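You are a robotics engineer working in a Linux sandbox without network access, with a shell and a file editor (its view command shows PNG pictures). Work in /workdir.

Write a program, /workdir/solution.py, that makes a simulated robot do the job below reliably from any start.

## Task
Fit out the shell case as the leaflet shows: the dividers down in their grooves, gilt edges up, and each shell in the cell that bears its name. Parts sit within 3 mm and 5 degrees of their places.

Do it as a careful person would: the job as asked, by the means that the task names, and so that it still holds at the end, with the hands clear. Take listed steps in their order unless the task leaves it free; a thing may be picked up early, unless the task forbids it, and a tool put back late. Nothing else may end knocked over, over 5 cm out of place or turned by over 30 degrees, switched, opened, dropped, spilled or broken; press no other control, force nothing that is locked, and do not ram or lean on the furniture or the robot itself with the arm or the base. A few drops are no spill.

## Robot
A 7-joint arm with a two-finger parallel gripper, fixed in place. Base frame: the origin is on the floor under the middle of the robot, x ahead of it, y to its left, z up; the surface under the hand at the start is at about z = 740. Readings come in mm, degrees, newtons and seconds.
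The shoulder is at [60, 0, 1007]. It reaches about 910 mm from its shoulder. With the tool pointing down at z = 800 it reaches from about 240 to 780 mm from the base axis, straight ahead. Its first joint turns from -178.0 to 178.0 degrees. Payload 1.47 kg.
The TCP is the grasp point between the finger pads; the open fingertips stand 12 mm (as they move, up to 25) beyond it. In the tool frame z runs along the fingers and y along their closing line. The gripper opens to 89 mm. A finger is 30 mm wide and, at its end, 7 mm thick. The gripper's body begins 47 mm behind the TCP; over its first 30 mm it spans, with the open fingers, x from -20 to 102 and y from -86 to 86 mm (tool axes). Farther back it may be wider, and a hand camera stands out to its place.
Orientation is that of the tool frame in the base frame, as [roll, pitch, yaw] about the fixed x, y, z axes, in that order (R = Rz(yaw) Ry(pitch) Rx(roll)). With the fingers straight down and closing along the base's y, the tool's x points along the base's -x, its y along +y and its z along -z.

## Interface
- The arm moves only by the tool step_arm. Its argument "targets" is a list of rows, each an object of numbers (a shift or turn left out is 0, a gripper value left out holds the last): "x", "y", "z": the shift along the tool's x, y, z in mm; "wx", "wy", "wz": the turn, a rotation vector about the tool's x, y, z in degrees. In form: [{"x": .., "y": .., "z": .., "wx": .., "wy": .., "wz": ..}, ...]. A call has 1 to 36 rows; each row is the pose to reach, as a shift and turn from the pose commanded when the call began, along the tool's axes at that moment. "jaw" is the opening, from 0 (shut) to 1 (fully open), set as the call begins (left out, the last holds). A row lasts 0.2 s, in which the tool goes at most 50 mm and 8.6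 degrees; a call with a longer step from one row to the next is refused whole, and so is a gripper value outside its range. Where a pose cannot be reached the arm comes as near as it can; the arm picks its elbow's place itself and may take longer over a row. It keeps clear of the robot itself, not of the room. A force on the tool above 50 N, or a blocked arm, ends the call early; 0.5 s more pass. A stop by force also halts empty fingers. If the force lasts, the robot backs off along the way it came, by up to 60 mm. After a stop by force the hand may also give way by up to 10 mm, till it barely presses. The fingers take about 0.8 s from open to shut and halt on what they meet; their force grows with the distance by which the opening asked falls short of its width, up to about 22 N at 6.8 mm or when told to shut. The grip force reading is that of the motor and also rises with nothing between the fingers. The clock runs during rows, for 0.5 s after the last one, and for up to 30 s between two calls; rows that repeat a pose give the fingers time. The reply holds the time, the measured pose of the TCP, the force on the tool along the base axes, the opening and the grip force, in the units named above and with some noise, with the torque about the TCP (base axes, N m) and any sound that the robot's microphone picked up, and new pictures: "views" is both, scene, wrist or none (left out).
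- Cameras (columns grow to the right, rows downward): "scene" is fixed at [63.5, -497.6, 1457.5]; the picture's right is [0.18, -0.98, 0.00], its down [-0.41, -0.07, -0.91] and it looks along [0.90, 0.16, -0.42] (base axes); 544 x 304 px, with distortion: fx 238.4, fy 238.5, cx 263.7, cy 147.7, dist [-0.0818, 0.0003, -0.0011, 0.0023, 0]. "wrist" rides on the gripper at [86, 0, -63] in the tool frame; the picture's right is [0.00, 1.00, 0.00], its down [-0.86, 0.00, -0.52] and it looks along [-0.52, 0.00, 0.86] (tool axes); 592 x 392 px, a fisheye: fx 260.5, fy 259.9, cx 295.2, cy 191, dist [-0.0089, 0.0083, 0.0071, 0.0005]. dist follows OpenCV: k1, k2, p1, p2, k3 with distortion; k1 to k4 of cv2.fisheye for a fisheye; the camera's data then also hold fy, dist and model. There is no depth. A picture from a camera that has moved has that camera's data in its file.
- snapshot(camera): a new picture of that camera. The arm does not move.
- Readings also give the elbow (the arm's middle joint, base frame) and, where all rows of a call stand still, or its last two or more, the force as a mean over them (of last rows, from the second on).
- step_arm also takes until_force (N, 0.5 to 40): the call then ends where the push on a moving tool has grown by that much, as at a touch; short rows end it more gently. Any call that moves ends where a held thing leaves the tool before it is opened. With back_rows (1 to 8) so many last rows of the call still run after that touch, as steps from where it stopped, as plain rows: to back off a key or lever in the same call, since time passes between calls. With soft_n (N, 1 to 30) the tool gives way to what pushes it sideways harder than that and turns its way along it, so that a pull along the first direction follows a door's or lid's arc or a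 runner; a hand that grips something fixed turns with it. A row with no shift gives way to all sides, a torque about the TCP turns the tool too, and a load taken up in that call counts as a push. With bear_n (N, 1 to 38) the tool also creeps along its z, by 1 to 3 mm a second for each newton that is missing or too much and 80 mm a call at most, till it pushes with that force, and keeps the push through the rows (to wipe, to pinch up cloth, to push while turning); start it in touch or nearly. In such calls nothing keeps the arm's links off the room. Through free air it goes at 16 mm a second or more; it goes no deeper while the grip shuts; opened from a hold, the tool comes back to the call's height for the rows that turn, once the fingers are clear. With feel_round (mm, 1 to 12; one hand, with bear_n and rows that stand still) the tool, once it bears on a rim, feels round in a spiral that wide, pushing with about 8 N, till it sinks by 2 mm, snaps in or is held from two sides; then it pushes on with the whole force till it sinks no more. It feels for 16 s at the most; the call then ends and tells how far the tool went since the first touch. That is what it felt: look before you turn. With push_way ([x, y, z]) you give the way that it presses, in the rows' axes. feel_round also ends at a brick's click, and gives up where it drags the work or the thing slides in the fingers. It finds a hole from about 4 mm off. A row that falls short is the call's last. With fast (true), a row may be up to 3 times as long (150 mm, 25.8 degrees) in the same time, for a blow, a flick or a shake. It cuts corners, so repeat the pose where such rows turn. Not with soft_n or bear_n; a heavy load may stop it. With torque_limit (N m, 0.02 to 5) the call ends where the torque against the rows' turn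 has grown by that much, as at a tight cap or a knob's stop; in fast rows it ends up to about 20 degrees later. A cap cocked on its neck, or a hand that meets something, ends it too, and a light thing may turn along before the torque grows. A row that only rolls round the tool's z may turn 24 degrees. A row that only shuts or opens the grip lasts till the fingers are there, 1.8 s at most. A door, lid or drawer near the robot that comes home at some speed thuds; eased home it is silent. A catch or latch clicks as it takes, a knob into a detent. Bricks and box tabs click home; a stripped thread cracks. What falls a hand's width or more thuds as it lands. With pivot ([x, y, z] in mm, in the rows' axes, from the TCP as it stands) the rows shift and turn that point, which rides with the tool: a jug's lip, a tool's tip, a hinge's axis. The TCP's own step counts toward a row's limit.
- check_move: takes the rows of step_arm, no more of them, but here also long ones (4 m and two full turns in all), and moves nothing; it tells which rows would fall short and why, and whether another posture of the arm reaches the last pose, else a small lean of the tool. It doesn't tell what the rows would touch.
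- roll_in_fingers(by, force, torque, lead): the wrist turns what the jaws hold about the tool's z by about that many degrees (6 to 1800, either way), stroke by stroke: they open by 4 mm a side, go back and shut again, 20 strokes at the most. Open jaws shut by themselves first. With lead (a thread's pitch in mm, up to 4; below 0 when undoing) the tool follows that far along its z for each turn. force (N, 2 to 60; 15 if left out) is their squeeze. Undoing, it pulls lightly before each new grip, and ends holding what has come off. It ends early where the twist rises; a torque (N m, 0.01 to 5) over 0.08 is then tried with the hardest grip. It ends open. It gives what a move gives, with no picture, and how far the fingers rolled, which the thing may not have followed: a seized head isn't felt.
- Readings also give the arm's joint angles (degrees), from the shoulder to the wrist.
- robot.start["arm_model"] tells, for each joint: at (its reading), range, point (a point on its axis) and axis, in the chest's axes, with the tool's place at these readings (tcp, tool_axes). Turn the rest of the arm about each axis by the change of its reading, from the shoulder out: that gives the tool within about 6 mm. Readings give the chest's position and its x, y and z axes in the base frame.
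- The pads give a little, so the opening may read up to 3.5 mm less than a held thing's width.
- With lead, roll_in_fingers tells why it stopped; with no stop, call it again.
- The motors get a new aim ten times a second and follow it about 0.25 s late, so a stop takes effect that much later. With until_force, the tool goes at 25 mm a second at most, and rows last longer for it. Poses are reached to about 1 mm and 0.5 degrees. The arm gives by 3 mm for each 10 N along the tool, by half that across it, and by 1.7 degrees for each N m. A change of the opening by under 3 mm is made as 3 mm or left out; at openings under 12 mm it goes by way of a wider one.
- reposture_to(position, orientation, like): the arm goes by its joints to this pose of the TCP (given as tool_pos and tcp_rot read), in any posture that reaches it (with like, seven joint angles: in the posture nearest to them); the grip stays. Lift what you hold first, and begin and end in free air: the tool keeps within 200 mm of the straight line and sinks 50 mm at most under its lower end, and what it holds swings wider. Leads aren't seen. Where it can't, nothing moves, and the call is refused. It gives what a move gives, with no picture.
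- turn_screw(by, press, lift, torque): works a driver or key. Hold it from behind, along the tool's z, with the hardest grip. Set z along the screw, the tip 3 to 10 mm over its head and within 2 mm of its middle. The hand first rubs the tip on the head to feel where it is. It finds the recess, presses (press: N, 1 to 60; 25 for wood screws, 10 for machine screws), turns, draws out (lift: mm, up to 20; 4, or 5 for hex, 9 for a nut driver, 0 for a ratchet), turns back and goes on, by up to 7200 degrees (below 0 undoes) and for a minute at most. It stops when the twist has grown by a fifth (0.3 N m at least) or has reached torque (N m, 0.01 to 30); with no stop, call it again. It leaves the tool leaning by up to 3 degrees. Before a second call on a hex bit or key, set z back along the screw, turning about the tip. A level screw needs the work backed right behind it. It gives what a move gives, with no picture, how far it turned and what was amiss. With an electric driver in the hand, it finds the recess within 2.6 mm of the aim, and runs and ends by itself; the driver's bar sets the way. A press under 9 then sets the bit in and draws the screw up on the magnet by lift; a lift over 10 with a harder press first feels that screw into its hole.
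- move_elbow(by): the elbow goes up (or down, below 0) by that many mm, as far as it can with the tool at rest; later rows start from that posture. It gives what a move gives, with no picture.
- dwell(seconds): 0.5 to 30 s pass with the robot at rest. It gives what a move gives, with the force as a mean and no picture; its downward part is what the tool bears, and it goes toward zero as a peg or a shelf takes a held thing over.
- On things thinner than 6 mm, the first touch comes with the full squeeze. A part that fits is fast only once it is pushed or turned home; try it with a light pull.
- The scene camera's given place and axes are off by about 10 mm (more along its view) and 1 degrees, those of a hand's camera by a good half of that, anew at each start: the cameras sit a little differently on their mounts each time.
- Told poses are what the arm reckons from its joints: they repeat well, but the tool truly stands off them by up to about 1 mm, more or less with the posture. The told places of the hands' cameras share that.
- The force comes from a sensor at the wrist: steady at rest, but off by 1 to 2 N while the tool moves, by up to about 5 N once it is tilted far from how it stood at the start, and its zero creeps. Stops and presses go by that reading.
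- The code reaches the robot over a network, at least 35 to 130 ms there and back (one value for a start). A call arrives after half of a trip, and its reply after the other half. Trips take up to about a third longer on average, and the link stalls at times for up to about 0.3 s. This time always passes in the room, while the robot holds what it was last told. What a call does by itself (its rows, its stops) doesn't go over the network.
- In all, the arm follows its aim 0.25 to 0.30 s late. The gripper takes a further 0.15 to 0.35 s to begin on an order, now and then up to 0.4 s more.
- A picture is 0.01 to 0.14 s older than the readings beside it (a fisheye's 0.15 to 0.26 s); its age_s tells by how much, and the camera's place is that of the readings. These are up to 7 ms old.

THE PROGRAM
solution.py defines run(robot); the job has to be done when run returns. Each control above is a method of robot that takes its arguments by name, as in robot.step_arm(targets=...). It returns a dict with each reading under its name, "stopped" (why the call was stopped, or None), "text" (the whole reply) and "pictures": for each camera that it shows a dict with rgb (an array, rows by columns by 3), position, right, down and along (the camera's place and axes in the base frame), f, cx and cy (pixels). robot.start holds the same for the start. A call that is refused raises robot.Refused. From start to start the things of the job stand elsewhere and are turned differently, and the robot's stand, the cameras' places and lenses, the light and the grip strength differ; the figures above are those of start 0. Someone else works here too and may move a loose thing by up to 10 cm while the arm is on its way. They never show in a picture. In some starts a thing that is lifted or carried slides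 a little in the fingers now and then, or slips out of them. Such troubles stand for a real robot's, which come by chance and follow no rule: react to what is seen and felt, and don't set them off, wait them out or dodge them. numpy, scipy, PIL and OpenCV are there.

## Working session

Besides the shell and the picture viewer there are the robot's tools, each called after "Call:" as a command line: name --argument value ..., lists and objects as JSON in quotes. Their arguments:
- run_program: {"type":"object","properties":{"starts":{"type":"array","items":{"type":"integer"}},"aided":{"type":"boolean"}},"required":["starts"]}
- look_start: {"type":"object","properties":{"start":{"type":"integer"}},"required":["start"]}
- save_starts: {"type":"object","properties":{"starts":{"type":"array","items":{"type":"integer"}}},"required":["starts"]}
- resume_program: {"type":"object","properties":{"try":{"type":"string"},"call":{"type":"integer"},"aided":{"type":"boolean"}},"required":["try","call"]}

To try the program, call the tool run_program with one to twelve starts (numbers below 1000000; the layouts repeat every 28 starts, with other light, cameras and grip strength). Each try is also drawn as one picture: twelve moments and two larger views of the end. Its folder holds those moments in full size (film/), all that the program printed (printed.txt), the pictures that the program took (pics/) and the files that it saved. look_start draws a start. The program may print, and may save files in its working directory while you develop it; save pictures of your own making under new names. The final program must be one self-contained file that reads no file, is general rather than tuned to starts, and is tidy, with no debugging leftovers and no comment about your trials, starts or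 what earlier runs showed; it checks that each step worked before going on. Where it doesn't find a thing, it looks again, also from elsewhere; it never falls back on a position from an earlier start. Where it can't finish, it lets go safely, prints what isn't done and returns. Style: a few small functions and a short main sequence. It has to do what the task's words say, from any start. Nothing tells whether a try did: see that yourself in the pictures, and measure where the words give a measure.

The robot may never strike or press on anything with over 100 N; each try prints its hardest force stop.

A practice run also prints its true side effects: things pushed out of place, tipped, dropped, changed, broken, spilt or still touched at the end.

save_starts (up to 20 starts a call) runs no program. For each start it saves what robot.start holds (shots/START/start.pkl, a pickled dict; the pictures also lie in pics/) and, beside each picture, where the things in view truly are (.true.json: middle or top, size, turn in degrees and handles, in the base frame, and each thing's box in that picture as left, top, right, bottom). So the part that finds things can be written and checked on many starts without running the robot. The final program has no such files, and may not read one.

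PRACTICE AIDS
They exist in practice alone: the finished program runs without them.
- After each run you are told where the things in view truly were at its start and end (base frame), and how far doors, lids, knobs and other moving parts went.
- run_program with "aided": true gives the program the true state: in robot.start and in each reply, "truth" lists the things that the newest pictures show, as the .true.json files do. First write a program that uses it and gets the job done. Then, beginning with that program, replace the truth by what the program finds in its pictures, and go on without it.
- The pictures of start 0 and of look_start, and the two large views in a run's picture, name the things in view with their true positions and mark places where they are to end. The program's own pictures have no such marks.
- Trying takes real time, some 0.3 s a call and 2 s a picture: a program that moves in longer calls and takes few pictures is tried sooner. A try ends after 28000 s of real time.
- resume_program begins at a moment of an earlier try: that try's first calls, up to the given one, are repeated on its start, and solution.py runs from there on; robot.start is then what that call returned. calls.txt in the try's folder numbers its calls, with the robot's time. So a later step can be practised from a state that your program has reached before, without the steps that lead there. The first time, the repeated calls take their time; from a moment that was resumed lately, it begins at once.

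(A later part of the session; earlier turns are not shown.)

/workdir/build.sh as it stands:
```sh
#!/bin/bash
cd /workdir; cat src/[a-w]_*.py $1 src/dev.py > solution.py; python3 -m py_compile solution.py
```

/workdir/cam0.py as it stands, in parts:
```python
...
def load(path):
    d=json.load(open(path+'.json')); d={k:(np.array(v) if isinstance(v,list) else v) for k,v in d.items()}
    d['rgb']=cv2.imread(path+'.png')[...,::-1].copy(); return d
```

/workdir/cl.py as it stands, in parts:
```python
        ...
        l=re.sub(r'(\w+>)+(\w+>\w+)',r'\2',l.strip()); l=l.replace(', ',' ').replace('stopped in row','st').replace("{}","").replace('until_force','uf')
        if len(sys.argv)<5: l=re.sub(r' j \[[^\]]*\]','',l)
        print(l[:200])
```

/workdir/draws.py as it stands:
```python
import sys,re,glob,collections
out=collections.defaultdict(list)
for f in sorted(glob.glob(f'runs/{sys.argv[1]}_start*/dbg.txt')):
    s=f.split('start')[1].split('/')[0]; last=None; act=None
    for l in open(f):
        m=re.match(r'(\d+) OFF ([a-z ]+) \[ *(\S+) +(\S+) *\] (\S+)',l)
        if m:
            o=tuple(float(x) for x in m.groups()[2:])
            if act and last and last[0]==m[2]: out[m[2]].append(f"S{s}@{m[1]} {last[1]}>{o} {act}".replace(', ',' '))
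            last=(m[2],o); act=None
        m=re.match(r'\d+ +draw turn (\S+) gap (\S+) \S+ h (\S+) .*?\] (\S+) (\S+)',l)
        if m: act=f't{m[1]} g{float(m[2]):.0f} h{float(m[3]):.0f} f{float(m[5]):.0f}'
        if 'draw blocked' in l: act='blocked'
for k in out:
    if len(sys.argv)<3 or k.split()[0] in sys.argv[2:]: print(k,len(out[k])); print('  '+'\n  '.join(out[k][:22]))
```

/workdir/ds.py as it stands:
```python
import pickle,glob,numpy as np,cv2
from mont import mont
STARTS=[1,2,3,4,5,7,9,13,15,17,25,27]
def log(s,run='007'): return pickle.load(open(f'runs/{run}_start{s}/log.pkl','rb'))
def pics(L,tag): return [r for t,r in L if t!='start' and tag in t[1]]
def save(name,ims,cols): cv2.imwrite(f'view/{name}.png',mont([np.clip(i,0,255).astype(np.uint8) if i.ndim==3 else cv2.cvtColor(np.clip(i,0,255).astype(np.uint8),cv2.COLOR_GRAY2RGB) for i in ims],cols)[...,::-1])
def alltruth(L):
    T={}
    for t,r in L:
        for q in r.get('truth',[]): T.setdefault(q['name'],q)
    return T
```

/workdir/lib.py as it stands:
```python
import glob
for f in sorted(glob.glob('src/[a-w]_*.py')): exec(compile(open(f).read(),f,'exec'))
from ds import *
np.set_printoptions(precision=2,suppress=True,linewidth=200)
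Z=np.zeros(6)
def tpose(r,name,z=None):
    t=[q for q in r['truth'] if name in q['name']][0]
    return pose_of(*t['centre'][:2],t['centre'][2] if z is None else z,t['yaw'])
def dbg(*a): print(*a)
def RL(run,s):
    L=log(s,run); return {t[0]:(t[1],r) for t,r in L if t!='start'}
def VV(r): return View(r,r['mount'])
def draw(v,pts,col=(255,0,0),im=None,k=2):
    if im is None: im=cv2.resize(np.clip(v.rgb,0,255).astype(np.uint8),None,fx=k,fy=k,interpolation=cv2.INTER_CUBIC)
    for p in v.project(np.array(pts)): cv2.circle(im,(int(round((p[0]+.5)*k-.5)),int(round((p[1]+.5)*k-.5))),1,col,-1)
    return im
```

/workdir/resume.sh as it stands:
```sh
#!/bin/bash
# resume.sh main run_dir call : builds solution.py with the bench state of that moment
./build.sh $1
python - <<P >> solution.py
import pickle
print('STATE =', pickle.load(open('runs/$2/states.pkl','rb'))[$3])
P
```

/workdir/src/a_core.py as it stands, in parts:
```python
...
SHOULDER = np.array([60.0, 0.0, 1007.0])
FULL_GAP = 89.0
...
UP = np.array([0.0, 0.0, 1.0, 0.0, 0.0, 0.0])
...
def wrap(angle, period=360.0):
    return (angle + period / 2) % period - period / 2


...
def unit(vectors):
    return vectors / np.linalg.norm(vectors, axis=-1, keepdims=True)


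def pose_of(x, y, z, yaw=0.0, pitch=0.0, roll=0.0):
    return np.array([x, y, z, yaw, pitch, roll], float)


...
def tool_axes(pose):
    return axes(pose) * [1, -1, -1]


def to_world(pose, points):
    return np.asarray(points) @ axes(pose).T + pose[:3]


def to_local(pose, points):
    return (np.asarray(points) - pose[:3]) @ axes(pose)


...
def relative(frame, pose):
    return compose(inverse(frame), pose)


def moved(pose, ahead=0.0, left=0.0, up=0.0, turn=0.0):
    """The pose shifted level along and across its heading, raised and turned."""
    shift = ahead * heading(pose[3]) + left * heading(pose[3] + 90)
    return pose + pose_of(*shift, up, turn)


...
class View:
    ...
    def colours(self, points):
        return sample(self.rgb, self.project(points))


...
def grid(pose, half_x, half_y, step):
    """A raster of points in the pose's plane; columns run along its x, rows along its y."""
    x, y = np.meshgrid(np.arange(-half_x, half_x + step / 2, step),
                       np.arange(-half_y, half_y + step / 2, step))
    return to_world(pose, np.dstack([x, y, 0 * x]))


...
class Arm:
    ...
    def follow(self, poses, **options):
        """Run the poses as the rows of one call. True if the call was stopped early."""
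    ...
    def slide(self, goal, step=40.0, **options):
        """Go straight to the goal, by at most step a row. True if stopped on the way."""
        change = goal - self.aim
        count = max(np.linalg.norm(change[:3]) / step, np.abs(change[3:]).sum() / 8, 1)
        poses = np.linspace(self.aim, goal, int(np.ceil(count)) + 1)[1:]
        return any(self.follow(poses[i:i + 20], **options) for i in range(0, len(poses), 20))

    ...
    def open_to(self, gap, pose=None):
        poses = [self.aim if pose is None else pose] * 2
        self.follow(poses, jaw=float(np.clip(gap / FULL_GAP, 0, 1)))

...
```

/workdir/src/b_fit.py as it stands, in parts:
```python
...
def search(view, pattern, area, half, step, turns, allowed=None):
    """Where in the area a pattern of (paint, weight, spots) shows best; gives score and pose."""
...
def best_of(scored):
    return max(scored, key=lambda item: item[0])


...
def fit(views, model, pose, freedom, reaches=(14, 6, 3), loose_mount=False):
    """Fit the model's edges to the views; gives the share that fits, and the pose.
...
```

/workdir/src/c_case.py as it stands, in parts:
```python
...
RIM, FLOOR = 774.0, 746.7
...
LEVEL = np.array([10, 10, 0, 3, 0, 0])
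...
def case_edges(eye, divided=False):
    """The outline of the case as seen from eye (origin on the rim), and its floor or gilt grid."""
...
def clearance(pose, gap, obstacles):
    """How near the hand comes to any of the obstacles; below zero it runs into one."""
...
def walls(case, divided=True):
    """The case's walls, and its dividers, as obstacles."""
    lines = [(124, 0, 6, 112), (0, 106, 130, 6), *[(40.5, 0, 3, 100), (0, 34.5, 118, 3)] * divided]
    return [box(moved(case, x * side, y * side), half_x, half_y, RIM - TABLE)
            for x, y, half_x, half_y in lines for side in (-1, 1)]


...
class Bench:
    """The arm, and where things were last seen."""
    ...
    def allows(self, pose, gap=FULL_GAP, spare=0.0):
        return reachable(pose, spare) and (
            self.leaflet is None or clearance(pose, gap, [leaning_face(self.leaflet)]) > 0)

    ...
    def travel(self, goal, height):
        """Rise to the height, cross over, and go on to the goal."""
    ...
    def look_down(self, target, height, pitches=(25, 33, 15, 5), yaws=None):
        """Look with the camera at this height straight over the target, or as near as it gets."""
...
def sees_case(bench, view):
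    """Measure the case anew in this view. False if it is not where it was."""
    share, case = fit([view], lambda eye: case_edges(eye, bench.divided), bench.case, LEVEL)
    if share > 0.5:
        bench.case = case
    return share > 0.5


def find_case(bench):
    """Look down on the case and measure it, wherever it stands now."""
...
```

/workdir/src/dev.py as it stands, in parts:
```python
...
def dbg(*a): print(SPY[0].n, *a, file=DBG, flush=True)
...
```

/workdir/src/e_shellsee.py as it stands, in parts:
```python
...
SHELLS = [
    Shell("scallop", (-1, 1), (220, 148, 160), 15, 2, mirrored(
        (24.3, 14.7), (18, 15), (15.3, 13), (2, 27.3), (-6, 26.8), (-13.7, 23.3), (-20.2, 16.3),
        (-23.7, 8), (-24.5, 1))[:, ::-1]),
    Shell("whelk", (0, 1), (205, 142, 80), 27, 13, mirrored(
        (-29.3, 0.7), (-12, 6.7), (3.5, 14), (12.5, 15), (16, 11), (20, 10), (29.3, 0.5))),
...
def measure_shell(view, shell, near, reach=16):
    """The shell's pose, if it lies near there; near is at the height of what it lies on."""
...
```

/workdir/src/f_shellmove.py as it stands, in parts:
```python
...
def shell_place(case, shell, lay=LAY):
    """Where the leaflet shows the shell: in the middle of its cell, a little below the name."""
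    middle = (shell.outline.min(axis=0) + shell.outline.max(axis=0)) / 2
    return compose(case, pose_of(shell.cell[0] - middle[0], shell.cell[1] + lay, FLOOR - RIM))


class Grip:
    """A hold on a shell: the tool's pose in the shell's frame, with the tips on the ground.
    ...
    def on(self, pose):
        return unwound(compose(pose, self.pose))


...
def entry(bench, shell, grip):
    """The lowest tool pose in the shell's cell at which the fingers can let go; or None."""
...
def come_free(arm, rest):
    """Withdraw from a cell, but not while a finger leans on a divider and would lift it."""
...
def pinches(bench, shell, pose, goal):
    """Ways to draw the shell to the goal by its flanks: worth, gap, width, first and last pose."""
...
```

```bash
cd /workdir && grep -v took runs/020_start0/dbg.txt; grep took runs/020_start0/dbg.txt | head -3
```

```text
23 drop 2.5 90.0 50.0 [-1.   0.2  3.2]
39 drop 2.5 90.0 50.0 [ 1.4 -2.4 -0.7]
55 drop 2.5 90.0 50.0 [-1.1 -2.3 -2.2]
71 drop 2.5 90.0 50.0 [-7.2 -0.5  1. ]
87 drop 5 90.0 50.0 [-0.5  0.1  2.1]
103 drop 5 90.0 50.0 [ 3.7 -5.2  3. ]
119 drop 5 90.0 50.0 [ 1.1 -0.6 -0. ]
135 drop 5 90.0 50.0 [-0.1  2.1 -0.8]
151 drop 25 90.0 50.0 [-0.4 -0.6  3.2]
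167 drop 25 90.0 50.0 [-7.8 -0.1  0.1]
183 drop 25 90.0 50.0 [-1.  -0.1  4. ]
199 drop 25 90.0 50.0 [-7.1  0.2  1.2]
14   took starfish turn 90.0 pitch 0 w 49.7 open 59.7 gap 50.0 ground 0.0 [0.5, -1.0, 2.0]
30   took starfish turn 90.0 pitch 0 w 49.7 open 59.7 gap 50.0 ground 0.1 [0.5, 0.5, 2.5]
46   took starfish turn 90.0 pitch 0 w 49.7 open 59.7 gap 50.0 ground -0.2 [0.4, 0.2, 2.7]
```

```bash
cd /workdir && sed -i 's/\[:22\]/[:40]/' draws.py; python draws.py 018 starfish | grep -v "S2@"
```

```text
starfish 77
  S0@452 (4.2 8.4 -6.5)>(1.0 4.2 -6.1) t-72 g38 h7 f0
  S0@467 (1.0 4.2 -6.1)>(0.6 2.5 -1.2) t90 g43 h5 f1
  S0@482 (0.6 2.5 -1.2)>(0.9 2.0 0.7) t90 g43 h5 f2
  S0@657 (1.0 2.0 0.5)>(1.4 1.3 1.7) t90 g42 h5 f0
  S10@423 (4.7 7.1 -6.5)>(0.4 2.7 -5.7) t108 g38 h8 f0
  S10@436 (0.4 2.7 -5.7)>(-0.1 1.8 -1.8) t90 g42 h6 f1
  S3@512 (4.9 7.7 -6.2)>(1.4 3.0 -4.6) t-72 g37 h8 f0
  S3@525 (1.4 3.0 -4.6)>(0.8 2.0 -0.4) t-90 g41 h6 f1
  S3@699 (0.8 2.0 -0.4)>(0.9 1.8 0.3) t-90 g42 h5 f1
  S5@426 (8.4 -14.8 -5.2)>(6.8 -9.6 -80.8) blocked
  S5@436 (6.8 -9.6 -80.8)>(4.5 -12.8 127.0) blocked
  S5@446 (4.5 -12.8 127.0)>(7.1 -9.4 -81.1) blocked
  S5@456 (7.1 -9.4 -81.1)>(6.1 -9.4 -82.8) blocked
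  S5@466 (6.1 -9.4 -82.8)>(3.8 -11.5 125.3) blocked
  S5@477 (3.8 -11.5 125.3)>(6.2 -9.0 -82.6) blocked
```

```bash
cd /workdir && cat > src/x_nudge.py <<'E'

def see(bench, shell):
    bench.arm.open_to(FULL_GAP)
    near = shell_place(bench.case, shell)
    view = bench.look_down(near, 170)
    ok = sees_case(bench, view)
    score, share, pose = measure_shell(view, shell, near)
    off = relative(shell_place(bench.case, shell), pose); off[3] = wrap(off[3])
    return pose, off[[0, 1, 3]], (ok, round(score, 2), round(share, 2))

def draw2(bench, shell, pose, goal, variant):
    arm, ways = bench.arm, list(pinches(bench, shell, pose, goal))
    _, gap, width, start, end = best_of(ways)
    arm.open_to(gap)
    bench.travel(start + 32 * UP, RIM + 40)
    rest = arm.force
    arm.slide(start - 2 * UP, 1.5, until_force=2.5)
    height = arm.pose[2] - start[2]
    down = height * UP
    if variant == 0:
        arm.follow(np.linspace(start, end, 7)[1:] + down)
    elif variant == 1:
        arm.follow(np.linspace(start, end, 7)[[0, 0, 0, 1, 2, 3, 4, 5, 6]] + down, bear_n=2)
    elif variant == 2:
        arm.follow(np.linspace(start, end, 7)[[0, 0, 0, 1, 2, 3, 4, 5, 6]] + down, bear_n=5)
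    info = round(wrap(start[3] - pose[3])), round(gap, 1), round(height, 1), round(arm.pose[2] - start[2], 1), round((arm.force - rest)[2], 1)
    arm.aim = arm.pose
    come_free(arm, rest)
    return info

def run(robot):
    bench = Bench(robot)
    find_case(bench)
    S = {s.name.split()[0]: s for s in SHELLS}
    rng = np.random.default_rng(1); R = []
    for name in NAMES:
        shell = S[name]
        pose, off, q = see(bench, shell)
        for i in range(N):
            to = np.r_[rng.uniform(-3, 3), rng.uniform(-1.5, 3), rng.uniform(-6, 6)] * (i % 2)
            v = i // 2 % 3
            try: info = draw2(bench, shell, pose, moved(shell_place(bench.case, shell), to[0], to[1], turn=to[2]), v)
            except (Trouble, ValueError) as t: info = str(t)
            pose, off2, q = see(bench, shell)
            dbg(name, v, *info, 'want', to - off, 'err', off2 - to, '' if q[0] and q[2] > .7 else q)
            R.append((name, v, info, to - off, off2 - off)); off = off2
    pickle.dump(R, open('res.pkl', 'wb'))
NAMES = ('starfish', 'cowrie', 'whelk', 'scallop'); N = 18
E
tail -1 runs/018_start0/calls_log.txt | cut -c1-30; ./resume.sh src/x_nudge.py 018_start0 763
cat > nres.py <<'E'
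import pickle,sys,numpy as np
np.set_printoptions(precision=2,suppress=True)
R=pickle.load(open(f'runs/{sys.argv[1]}/res.pkl','rb'))
for name in dict.fromkeys(r[0] for r in R):
    for v in sorted({r[1] for r in R}):
        Q=[r for r in R if r[0]==name and r[1]==v and not isinstance(r[2],str)]
        if not Q: continue
        w=np.array([r[3] for r in Q]); g=np.array([r[4] for r in Q]); k=(w*g).sum(0)/(w*w).sum(0)
        print(name,v,len(Q),'gain',k,'rms err',np.sqrt(((g-w)**2).mean(0)),'rms want',np.sqrt((w**2).mean(0)),'h',np.mean([r[2][2:] for r in Q],0))
E
```

```text
763 1129.5 look_down>look_from
```

Call:
resume_program --try "018_start0" --call 763

```text
start 0: the program ran to its end; ended at 2769 s after 909 calls; force stops 0; side effects: none; picture: runs/021_start0/film.png
truly, at the start (base frame, mm): shell case middle [447.0, 204.0, 757.0], turned 93.0 degrees; long divider middle [521.0, 558.0, 760.0], turned -1.0 degrees; long divider middle [520.0, 510.0, 760.0], turned -1.0 degrees; short divider middle [520.0, 462.0, 760.0], turned -1.0 degrees; short divider middle [519.0, 414.0, 760.0], turned -1.0 degrees; small scallop shell middle [843.0, -110.0, 747.0], turned -37.0 degrees; small whelk shell middle [611.0, -14.0, 753.0], turned 163.0 degrees; small cockle shell middle [741.0, 58.0, 750.0], turned 2.0 degrees; small cowrie shell middle [509.0, -132.0, 750.0], turned -141.0 degrees; small red starfish middle [691.0, 239.0, 747.0], turned -73.0 degrees; small moon snail shell middle [670.0, -237.0, 750.0], turned 87.0 degrees; small turret shell middle [395.0, -1.0, 749.0], turned 177.0 degrees; small urchin shell middle [503.0, -210.0, 751.0], turned -119.0 degrees; small olive shell middle [399.0, -79.0, 750.0], turned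 17.0 degrees; divider block middle [520.0, 486.0, 747.0], turned -1.0 degrees
truly, at the end (base frame, mm): shell case middle [447.0, 205.0, 757.0], turned 93.0 degrees; long divider middle [413.0, 203.0, 760.0], turned 93.0 degrees; long divider middle [482.0, 207.0, 760.0], turned 93.0 degrees; short divider middle [445.0, 245.0, 760.0], turned -177.0 degrees; short divider middle [450.0, 164.0, 760.0], turned 3.0 degrees; small scallop shell middle [387.0, 122.0, 753.0], turned 91.0 degrees; small whelk shell middle [381.0, 201.0, 759.0], turned 95.0 degrees; small cockle shell middle [379.0, 283.0, 756.0], turned 93.0 degrees; small cowrie shell middle [453.0, 123.0, 756.0], turned 92.0 degrees; small red starfish middle [451.0, 205.0, 753.0], turned 96.0 degrees; small moon snail shell middle [448.0, 286.0, 756.0], turned 96.0 degrees; small turret shell middle [525.0, 129.0, 755.0], turned 93.0 degrees; small urchin shell middle [521.0, 208.0, 757.0], turned 93.0 degrees; small olive shell middle [516.0, 290.0, 756.0], turned 93.0 degrees; divider block middle [520.0, 486.0, 747.0], turned -1.0 degrees
```

```bash
cd /workdir && python nres.py 021_start0
```

```text
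starfish 0 6 gain [0.12 0.27 0.12] rms err [1.66 0.76 2.47] rms want [1.86 1.01 2.77] h [6.07 6.27 0.05]
starfish 1 6 gain [0.43 0.16 0.31] rms err [1.06 0.97 1.75] rms want [1.8  1.13 2.53] h [5.85 5.55 2.42]
starfish 2 6 gain [0.41 0.12 0.56] rms err [0.76 1.04 1.13] rms want [1.16 1.15 2.27] h [6.4  5.72 4.28]
cowrie 0 6 gain [ 0.34  0.7  -0.03] rms err [1.79 0.79 2.43] rms want [2.68 1.3  2.34] h [11.18 11.48  0.05]
cowrie 1 6 gain [0.53 0.49 0.3 ] rms err [0.88 1.23 1.37] rms want [1.73 1.54 1.9 ] h [9.65 9.68 1.08]
cowrie 2 6 gain [0.92 0.22 0.  ] rms err [0.64 2.35 1.3 ] rms want [1.25 2.79 1.26] h [11.38 10.18  4.48]
whelk 0 6 gain [0.14 0.38 0.22] rms err [0.92 0.8  2.01] rms want [1.04 1.22 2.54] h [18.67 18.93  0.42]
whelk 1 6 gain [0.44 0.48 0.51] rms err [0.82 0.83 1.65] rms want [1.35 0.96 2.42] h [18.13 18.08  0.82]
whelk 2 6 gain [0.13 0.39 0.4 ] rms err [0.9  1.29 2.83] rms want [0.95 1.47 4.63] h [18.6  17.93  4.17]
scallop 0 6 gain [0.26 0.24 0.06] rms err [1.09 1.41 2.04] rms want [1.42 1.83 2.17] h [8.08 8.23 0.43]
scallop 1 6 gain [ 0.18 -0.16  0.11] rms err [1.09 1.   1.93] rms want [1.16 0.81 2.11] h [7.73 6.7  0.93]
scallop 2 6 gain [0.4  0.18 0.1 ] rms err [0.88 1.26 1.82] rms want [1.   1.32 1.93] h [7.78 6.43 3.67]
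```

```bash
cd /workdir
grep "see moon" runs/018_start5/dbg.txt | sed -n '4,11p'; grep "see starfish" runs/018_start6/dbg.txt | head -3; cat > show.py <<'E'
from lib import *
S={s.name.split()[0]:s for s in SHELLS}
def seen(run,s,k,name):
    import re
    l=[l for l in open(f'runs/{run}_start{s}/dbg.txt') if l.startswith(f'{k}  see {name}')][0]
    p=[float(x) for x in re.search(r'\[(.*)\]',l)[1].split()]
    return VV(RL(run,s)[k][1]), pose_of(*p)
def crop(v,shell,pose,half=48,px=300,gain=1.3):
    p=pose_of(*pose[:2],pose[2]+shell.level,0); step=2*half/px
    im=np.clip(v.colours(grid(p,half,half,step))*gain,0,255).astype(np.uint8)[:px,:px].copy()
    for q in to_local(p,to_world(pose+shell.level*UP,shell.outline))[::2]: cv2.circle(im,(int((q[0]+half)/step),int((q[1]+half)/step)),1,(255,0,255),-1)
    return im[::-1].copy()
E
cat > t.py <<'E'
from show import *
ims=[]
for s,k,n in ((1,339,'cowrie'),(5,587,'moon'),(5,611,'moon'),(5,632,'moon'),(5,550,'moon'),(5,964,'moon'),(6,613,'starfish'),(2,335,'cowrie')):
    try:
        v,p=seen('018',s,k,n); ims.append(crop(v,S[n],p))
    except Exception as e: print(s,k,n,[l[:50] for l in open(f'runs/018_start{s}/dbg.txt') if 'see '+n in l and abs(int(l.split()[0])-k)<30])
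save('fail',ims,4)
E
python t.py
```

```text
611  see moon snail 0.72 1.0 [532.7  85.8 740.  916.4]
632  see moon snail 0.83 1.0 [412.8 276.6 746.7 750. ]
646  see moon snail 0.82 1.0 [ 413.7  277.5  746.7 1193.8]
660  see moon snail 0.81 1.0 [ 411.6  277.1  746.7 1650. ]
673  see moon snail 0.79 1.0 [ 411.2  276.8  746.7 2100.8]
687  see moon snail 0.84 1.0 [ 405.9  280.6  746.7 2721.2]
951  see moon snail 0.85 1.0 [ 406.4  280.1  746.7 3080.7]
965  see moon snail 0.68 0.0 [ 401.   280.1  746.7 3311.7]
598  see starfish 0.59 0.99 [770.7 226.8 740.  485.3]
613  see starfish 0.0 0.0 [768.5 242.4 740.  774. ]
635  see starfish 0.0 0.0 [563.4 685.4 740.  524.6]
5 964 moon ['951  see moon snail 0.85 1.0 [ 406.4  280.1  746.7', '965  see moon snail 0.68 0.0 [ 401.   280.1  746.7', '988  see moon snail 0.32 0.0 [ 652.3 -373.   740. ']
2 335 cowrie ['318  see cowrie 0.51 1.0 [350.2 101.5 740.  403. ]', '336  see cowrie 0.0 0.0 [ 339.5  114.   740.  1006', '356  see cowrie 0.27 0.0 [550.   26.3 740.  539.8]']
```

```bash
cd /workdir && cat > t.py <<'E'
from show import *
ims=[]
for s,k,n in ((1,339,'cowrie'),(5,550,'moon'),(5,587,'moon'),(5,611,'moon'),(5,632,'moon'),(5,646,'moon'),(5,660,'moon'),(5,965,'moon')):
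    v,p=seen('018',s,k,n); ims.append(crop(v,S[n],p))
save('fail',ims,4)
E
python t.py
```

```text
(no output)
```

View /workdir/view/fail.png

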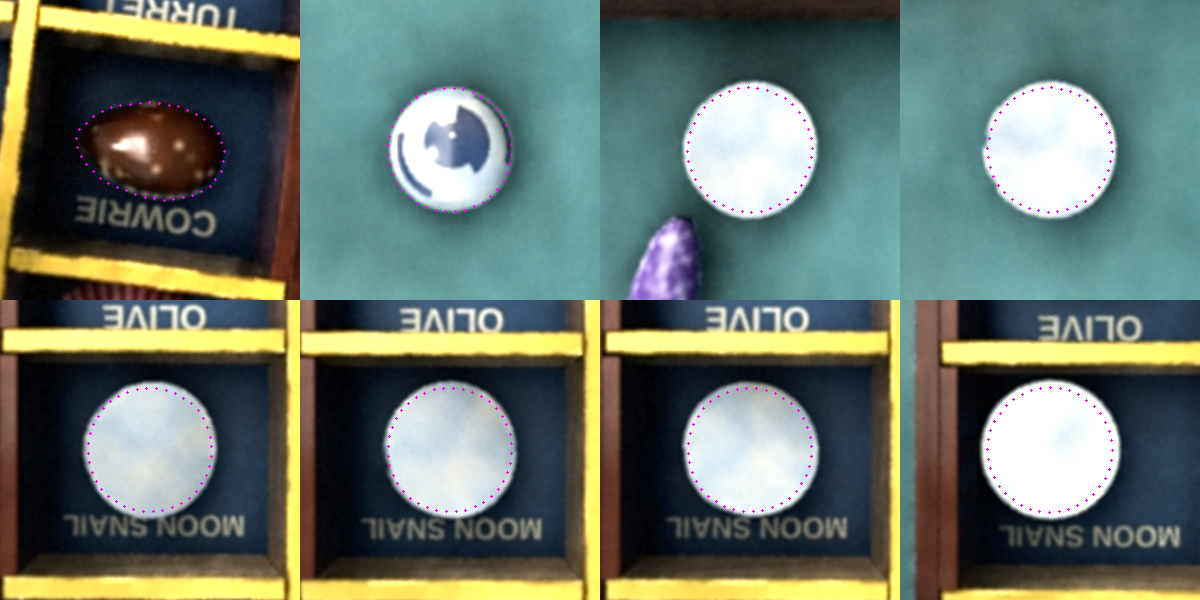

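```bash
cd /workdir
cat > t.py <<'E'
from lib import *
import pickle,re,glob
def span(pose):
    frame = tool_axes(pose); fingers = frame[:, 2]
    flange = pose[:3] - 247 * fingers - SHOULDER; forearm = unit(flange)
    for _ in range(4):
        offset = unit(forearm - (forearm @ fingers) * fingers)
        wrist = flange - 76 * offset
        span, out = np.linalg.norm(wrist), np.hypot(*wrist[:2])
        bend = np.arccos(np.clip((span ** 2 + 351.2 ** 2 - 297.7 ** 2) / (702.4 * span), -1, 1))
        slope = np.arctan2(wrist[2], out) - bend - np.radians(12.7)
        forearm = np.r_[wrist[:2] / out * np.cos(slope), np.sin(slope)]
    return round(span), round(out)
D=[]
for f in glob.glob('runs/018_*/calls_log.txt'):
    for l in open(f):
        p=np.array(eval(re.search(r'\[[^\]]*\]',l)[0])); j=eval(re.search(r' j (\[[^\]]*\])',l)[1])
        if j[3]>165: D.append((j[3],*span(p),j[1],j[2],j[5]))
D=sorted(set(D)); print(D[::max(len(D)//14,1)], D[-8:])
st=pickle.load(open('runs/018_start12/states.pkl','rb'))
for k in (500,501,504): print(st[k]['case'])
b=Bench.__new__(Bench); b.case=np.array(st[504]['case']); b.leaflet=np.array(st[504]['leaflet'])
g=Grip(SHELLS[2],90,0); t=g.on(shell_place(b.case,SHELLS[2],-2.5)); print(t,g.width,clearance(t,g.width+1.5,walls(b.case)),b.allows(t),entry(b,SHELLS[2],g))
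v=VV(RL('018',12)[501][1]); print(fit([v], lambda e: case_edges(e, True), np.array(st[500]['case']), LEVEL))
save('t',[v.rgb*1.3, VV(RL('018',12)[504][1]).rgb],2)
E
python t.py
```

```text
[(166, 201, 181, -73, -72, 69), (166, 212, 203, -22, 2, 21), (168, 187, 176, -35, -42, 31), (169, 189, 179, -31, 30, 27), (170, 180, 180, -21, -60, 28), (170, 200, 179, -40, -34, 54), (172, 178, 167, -33, 18, 26), (173, 184, 175, -34, -36, 46), (175, 153, 149, -36, -40, 40), (176, 150, 126, -56, 34, 54), (177, 156, 151, -31, -2, 20), (179, 142, 128, -46, 15, 32), (180, 137, 116, -54, 0, 48), (181, 121, 107, -93, -84, 64), (181, 139, 125, -48, -9, 37)] [(181, 140, 124, -49, -6, 40), (181, 140, 125, -48, -9, 37), (181, 140, 126, -48, -9, 37), (181, 141, 124, -50, -8, 39), (181, 141, 124, -49, -8, 39), (181, 141, 124, -49, -6, 40), (181, 141, 125, -49, -8, 39), (181, 142, 125, -50, -14, 38)]
[512.826, 120.104, 774.0, 258.722, -0.0, 0.0]
[512.826, 120.104, 774.0, 258.722, -0.0, 0.0]
[512.826, 120.104, 774.0, 258.722, -0.0, 0.0]
[562.2   27.66 770.49 -11.28   0.     0.  ] 43.60851857648379 0.6457407117580756 True [562.2   27.66 770.49 -11.28   0.     0.  ]
(np.float64(0.44242424242424244), array([512.68, 119.48, 774.  , 258.84,  -0.  ,   0.  ]))
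```

View /workdir/view/t.png

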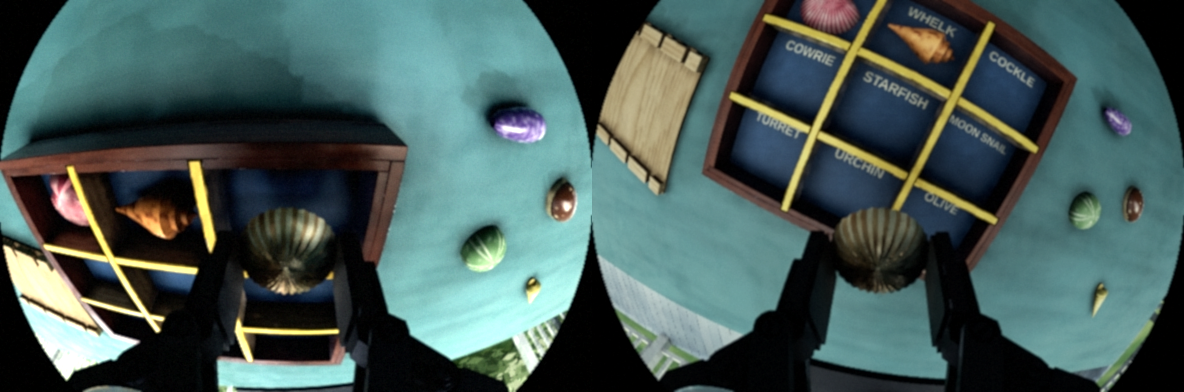

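```bash
cd /workdir && ls && ls src && wc -l src/*.py
```

```text
__pycache__
avg.pkl
ba0.py
build.sh
cam0.py
cl.py
details.pkl
draws.py
ds.py
explib.py
geo0.py
incell.py
lib.py
mont.py
mount0.pkl
mounts.pkl
nres.py
pics
plan_test.py
resume.sh
runs
shellviews.pkl
shots
show.py
solution.py
src
start0
t.py
t2.py
tr.py
view
a_core.py
b_fit.py
c_case.py
d_div.py
dev.py
e_shellsee.py
f_shellmove.py
x_collect.py
x_drop.py
x_grip.py
x_ins.py
x_main.py
x_nudge.py
x_prof.py
x_up.py
  284 src/a_core.py
  117 src/b_fit.py
  237 src/c_case.py
  234 src/d_div.py
   50 src/dev.py
  124 src/e_shellsee.py
  274 src/f_shellmove.py
   27 src/x_collect.py
   25 src/x_drop.py
   53 src/x_grip.py
   53 src/x_ins.py
   54 src/x_main.py
   48 src/x_nudge.py
   25 src/x_prof.py
    7 src/x_up.py
 1612 total
```

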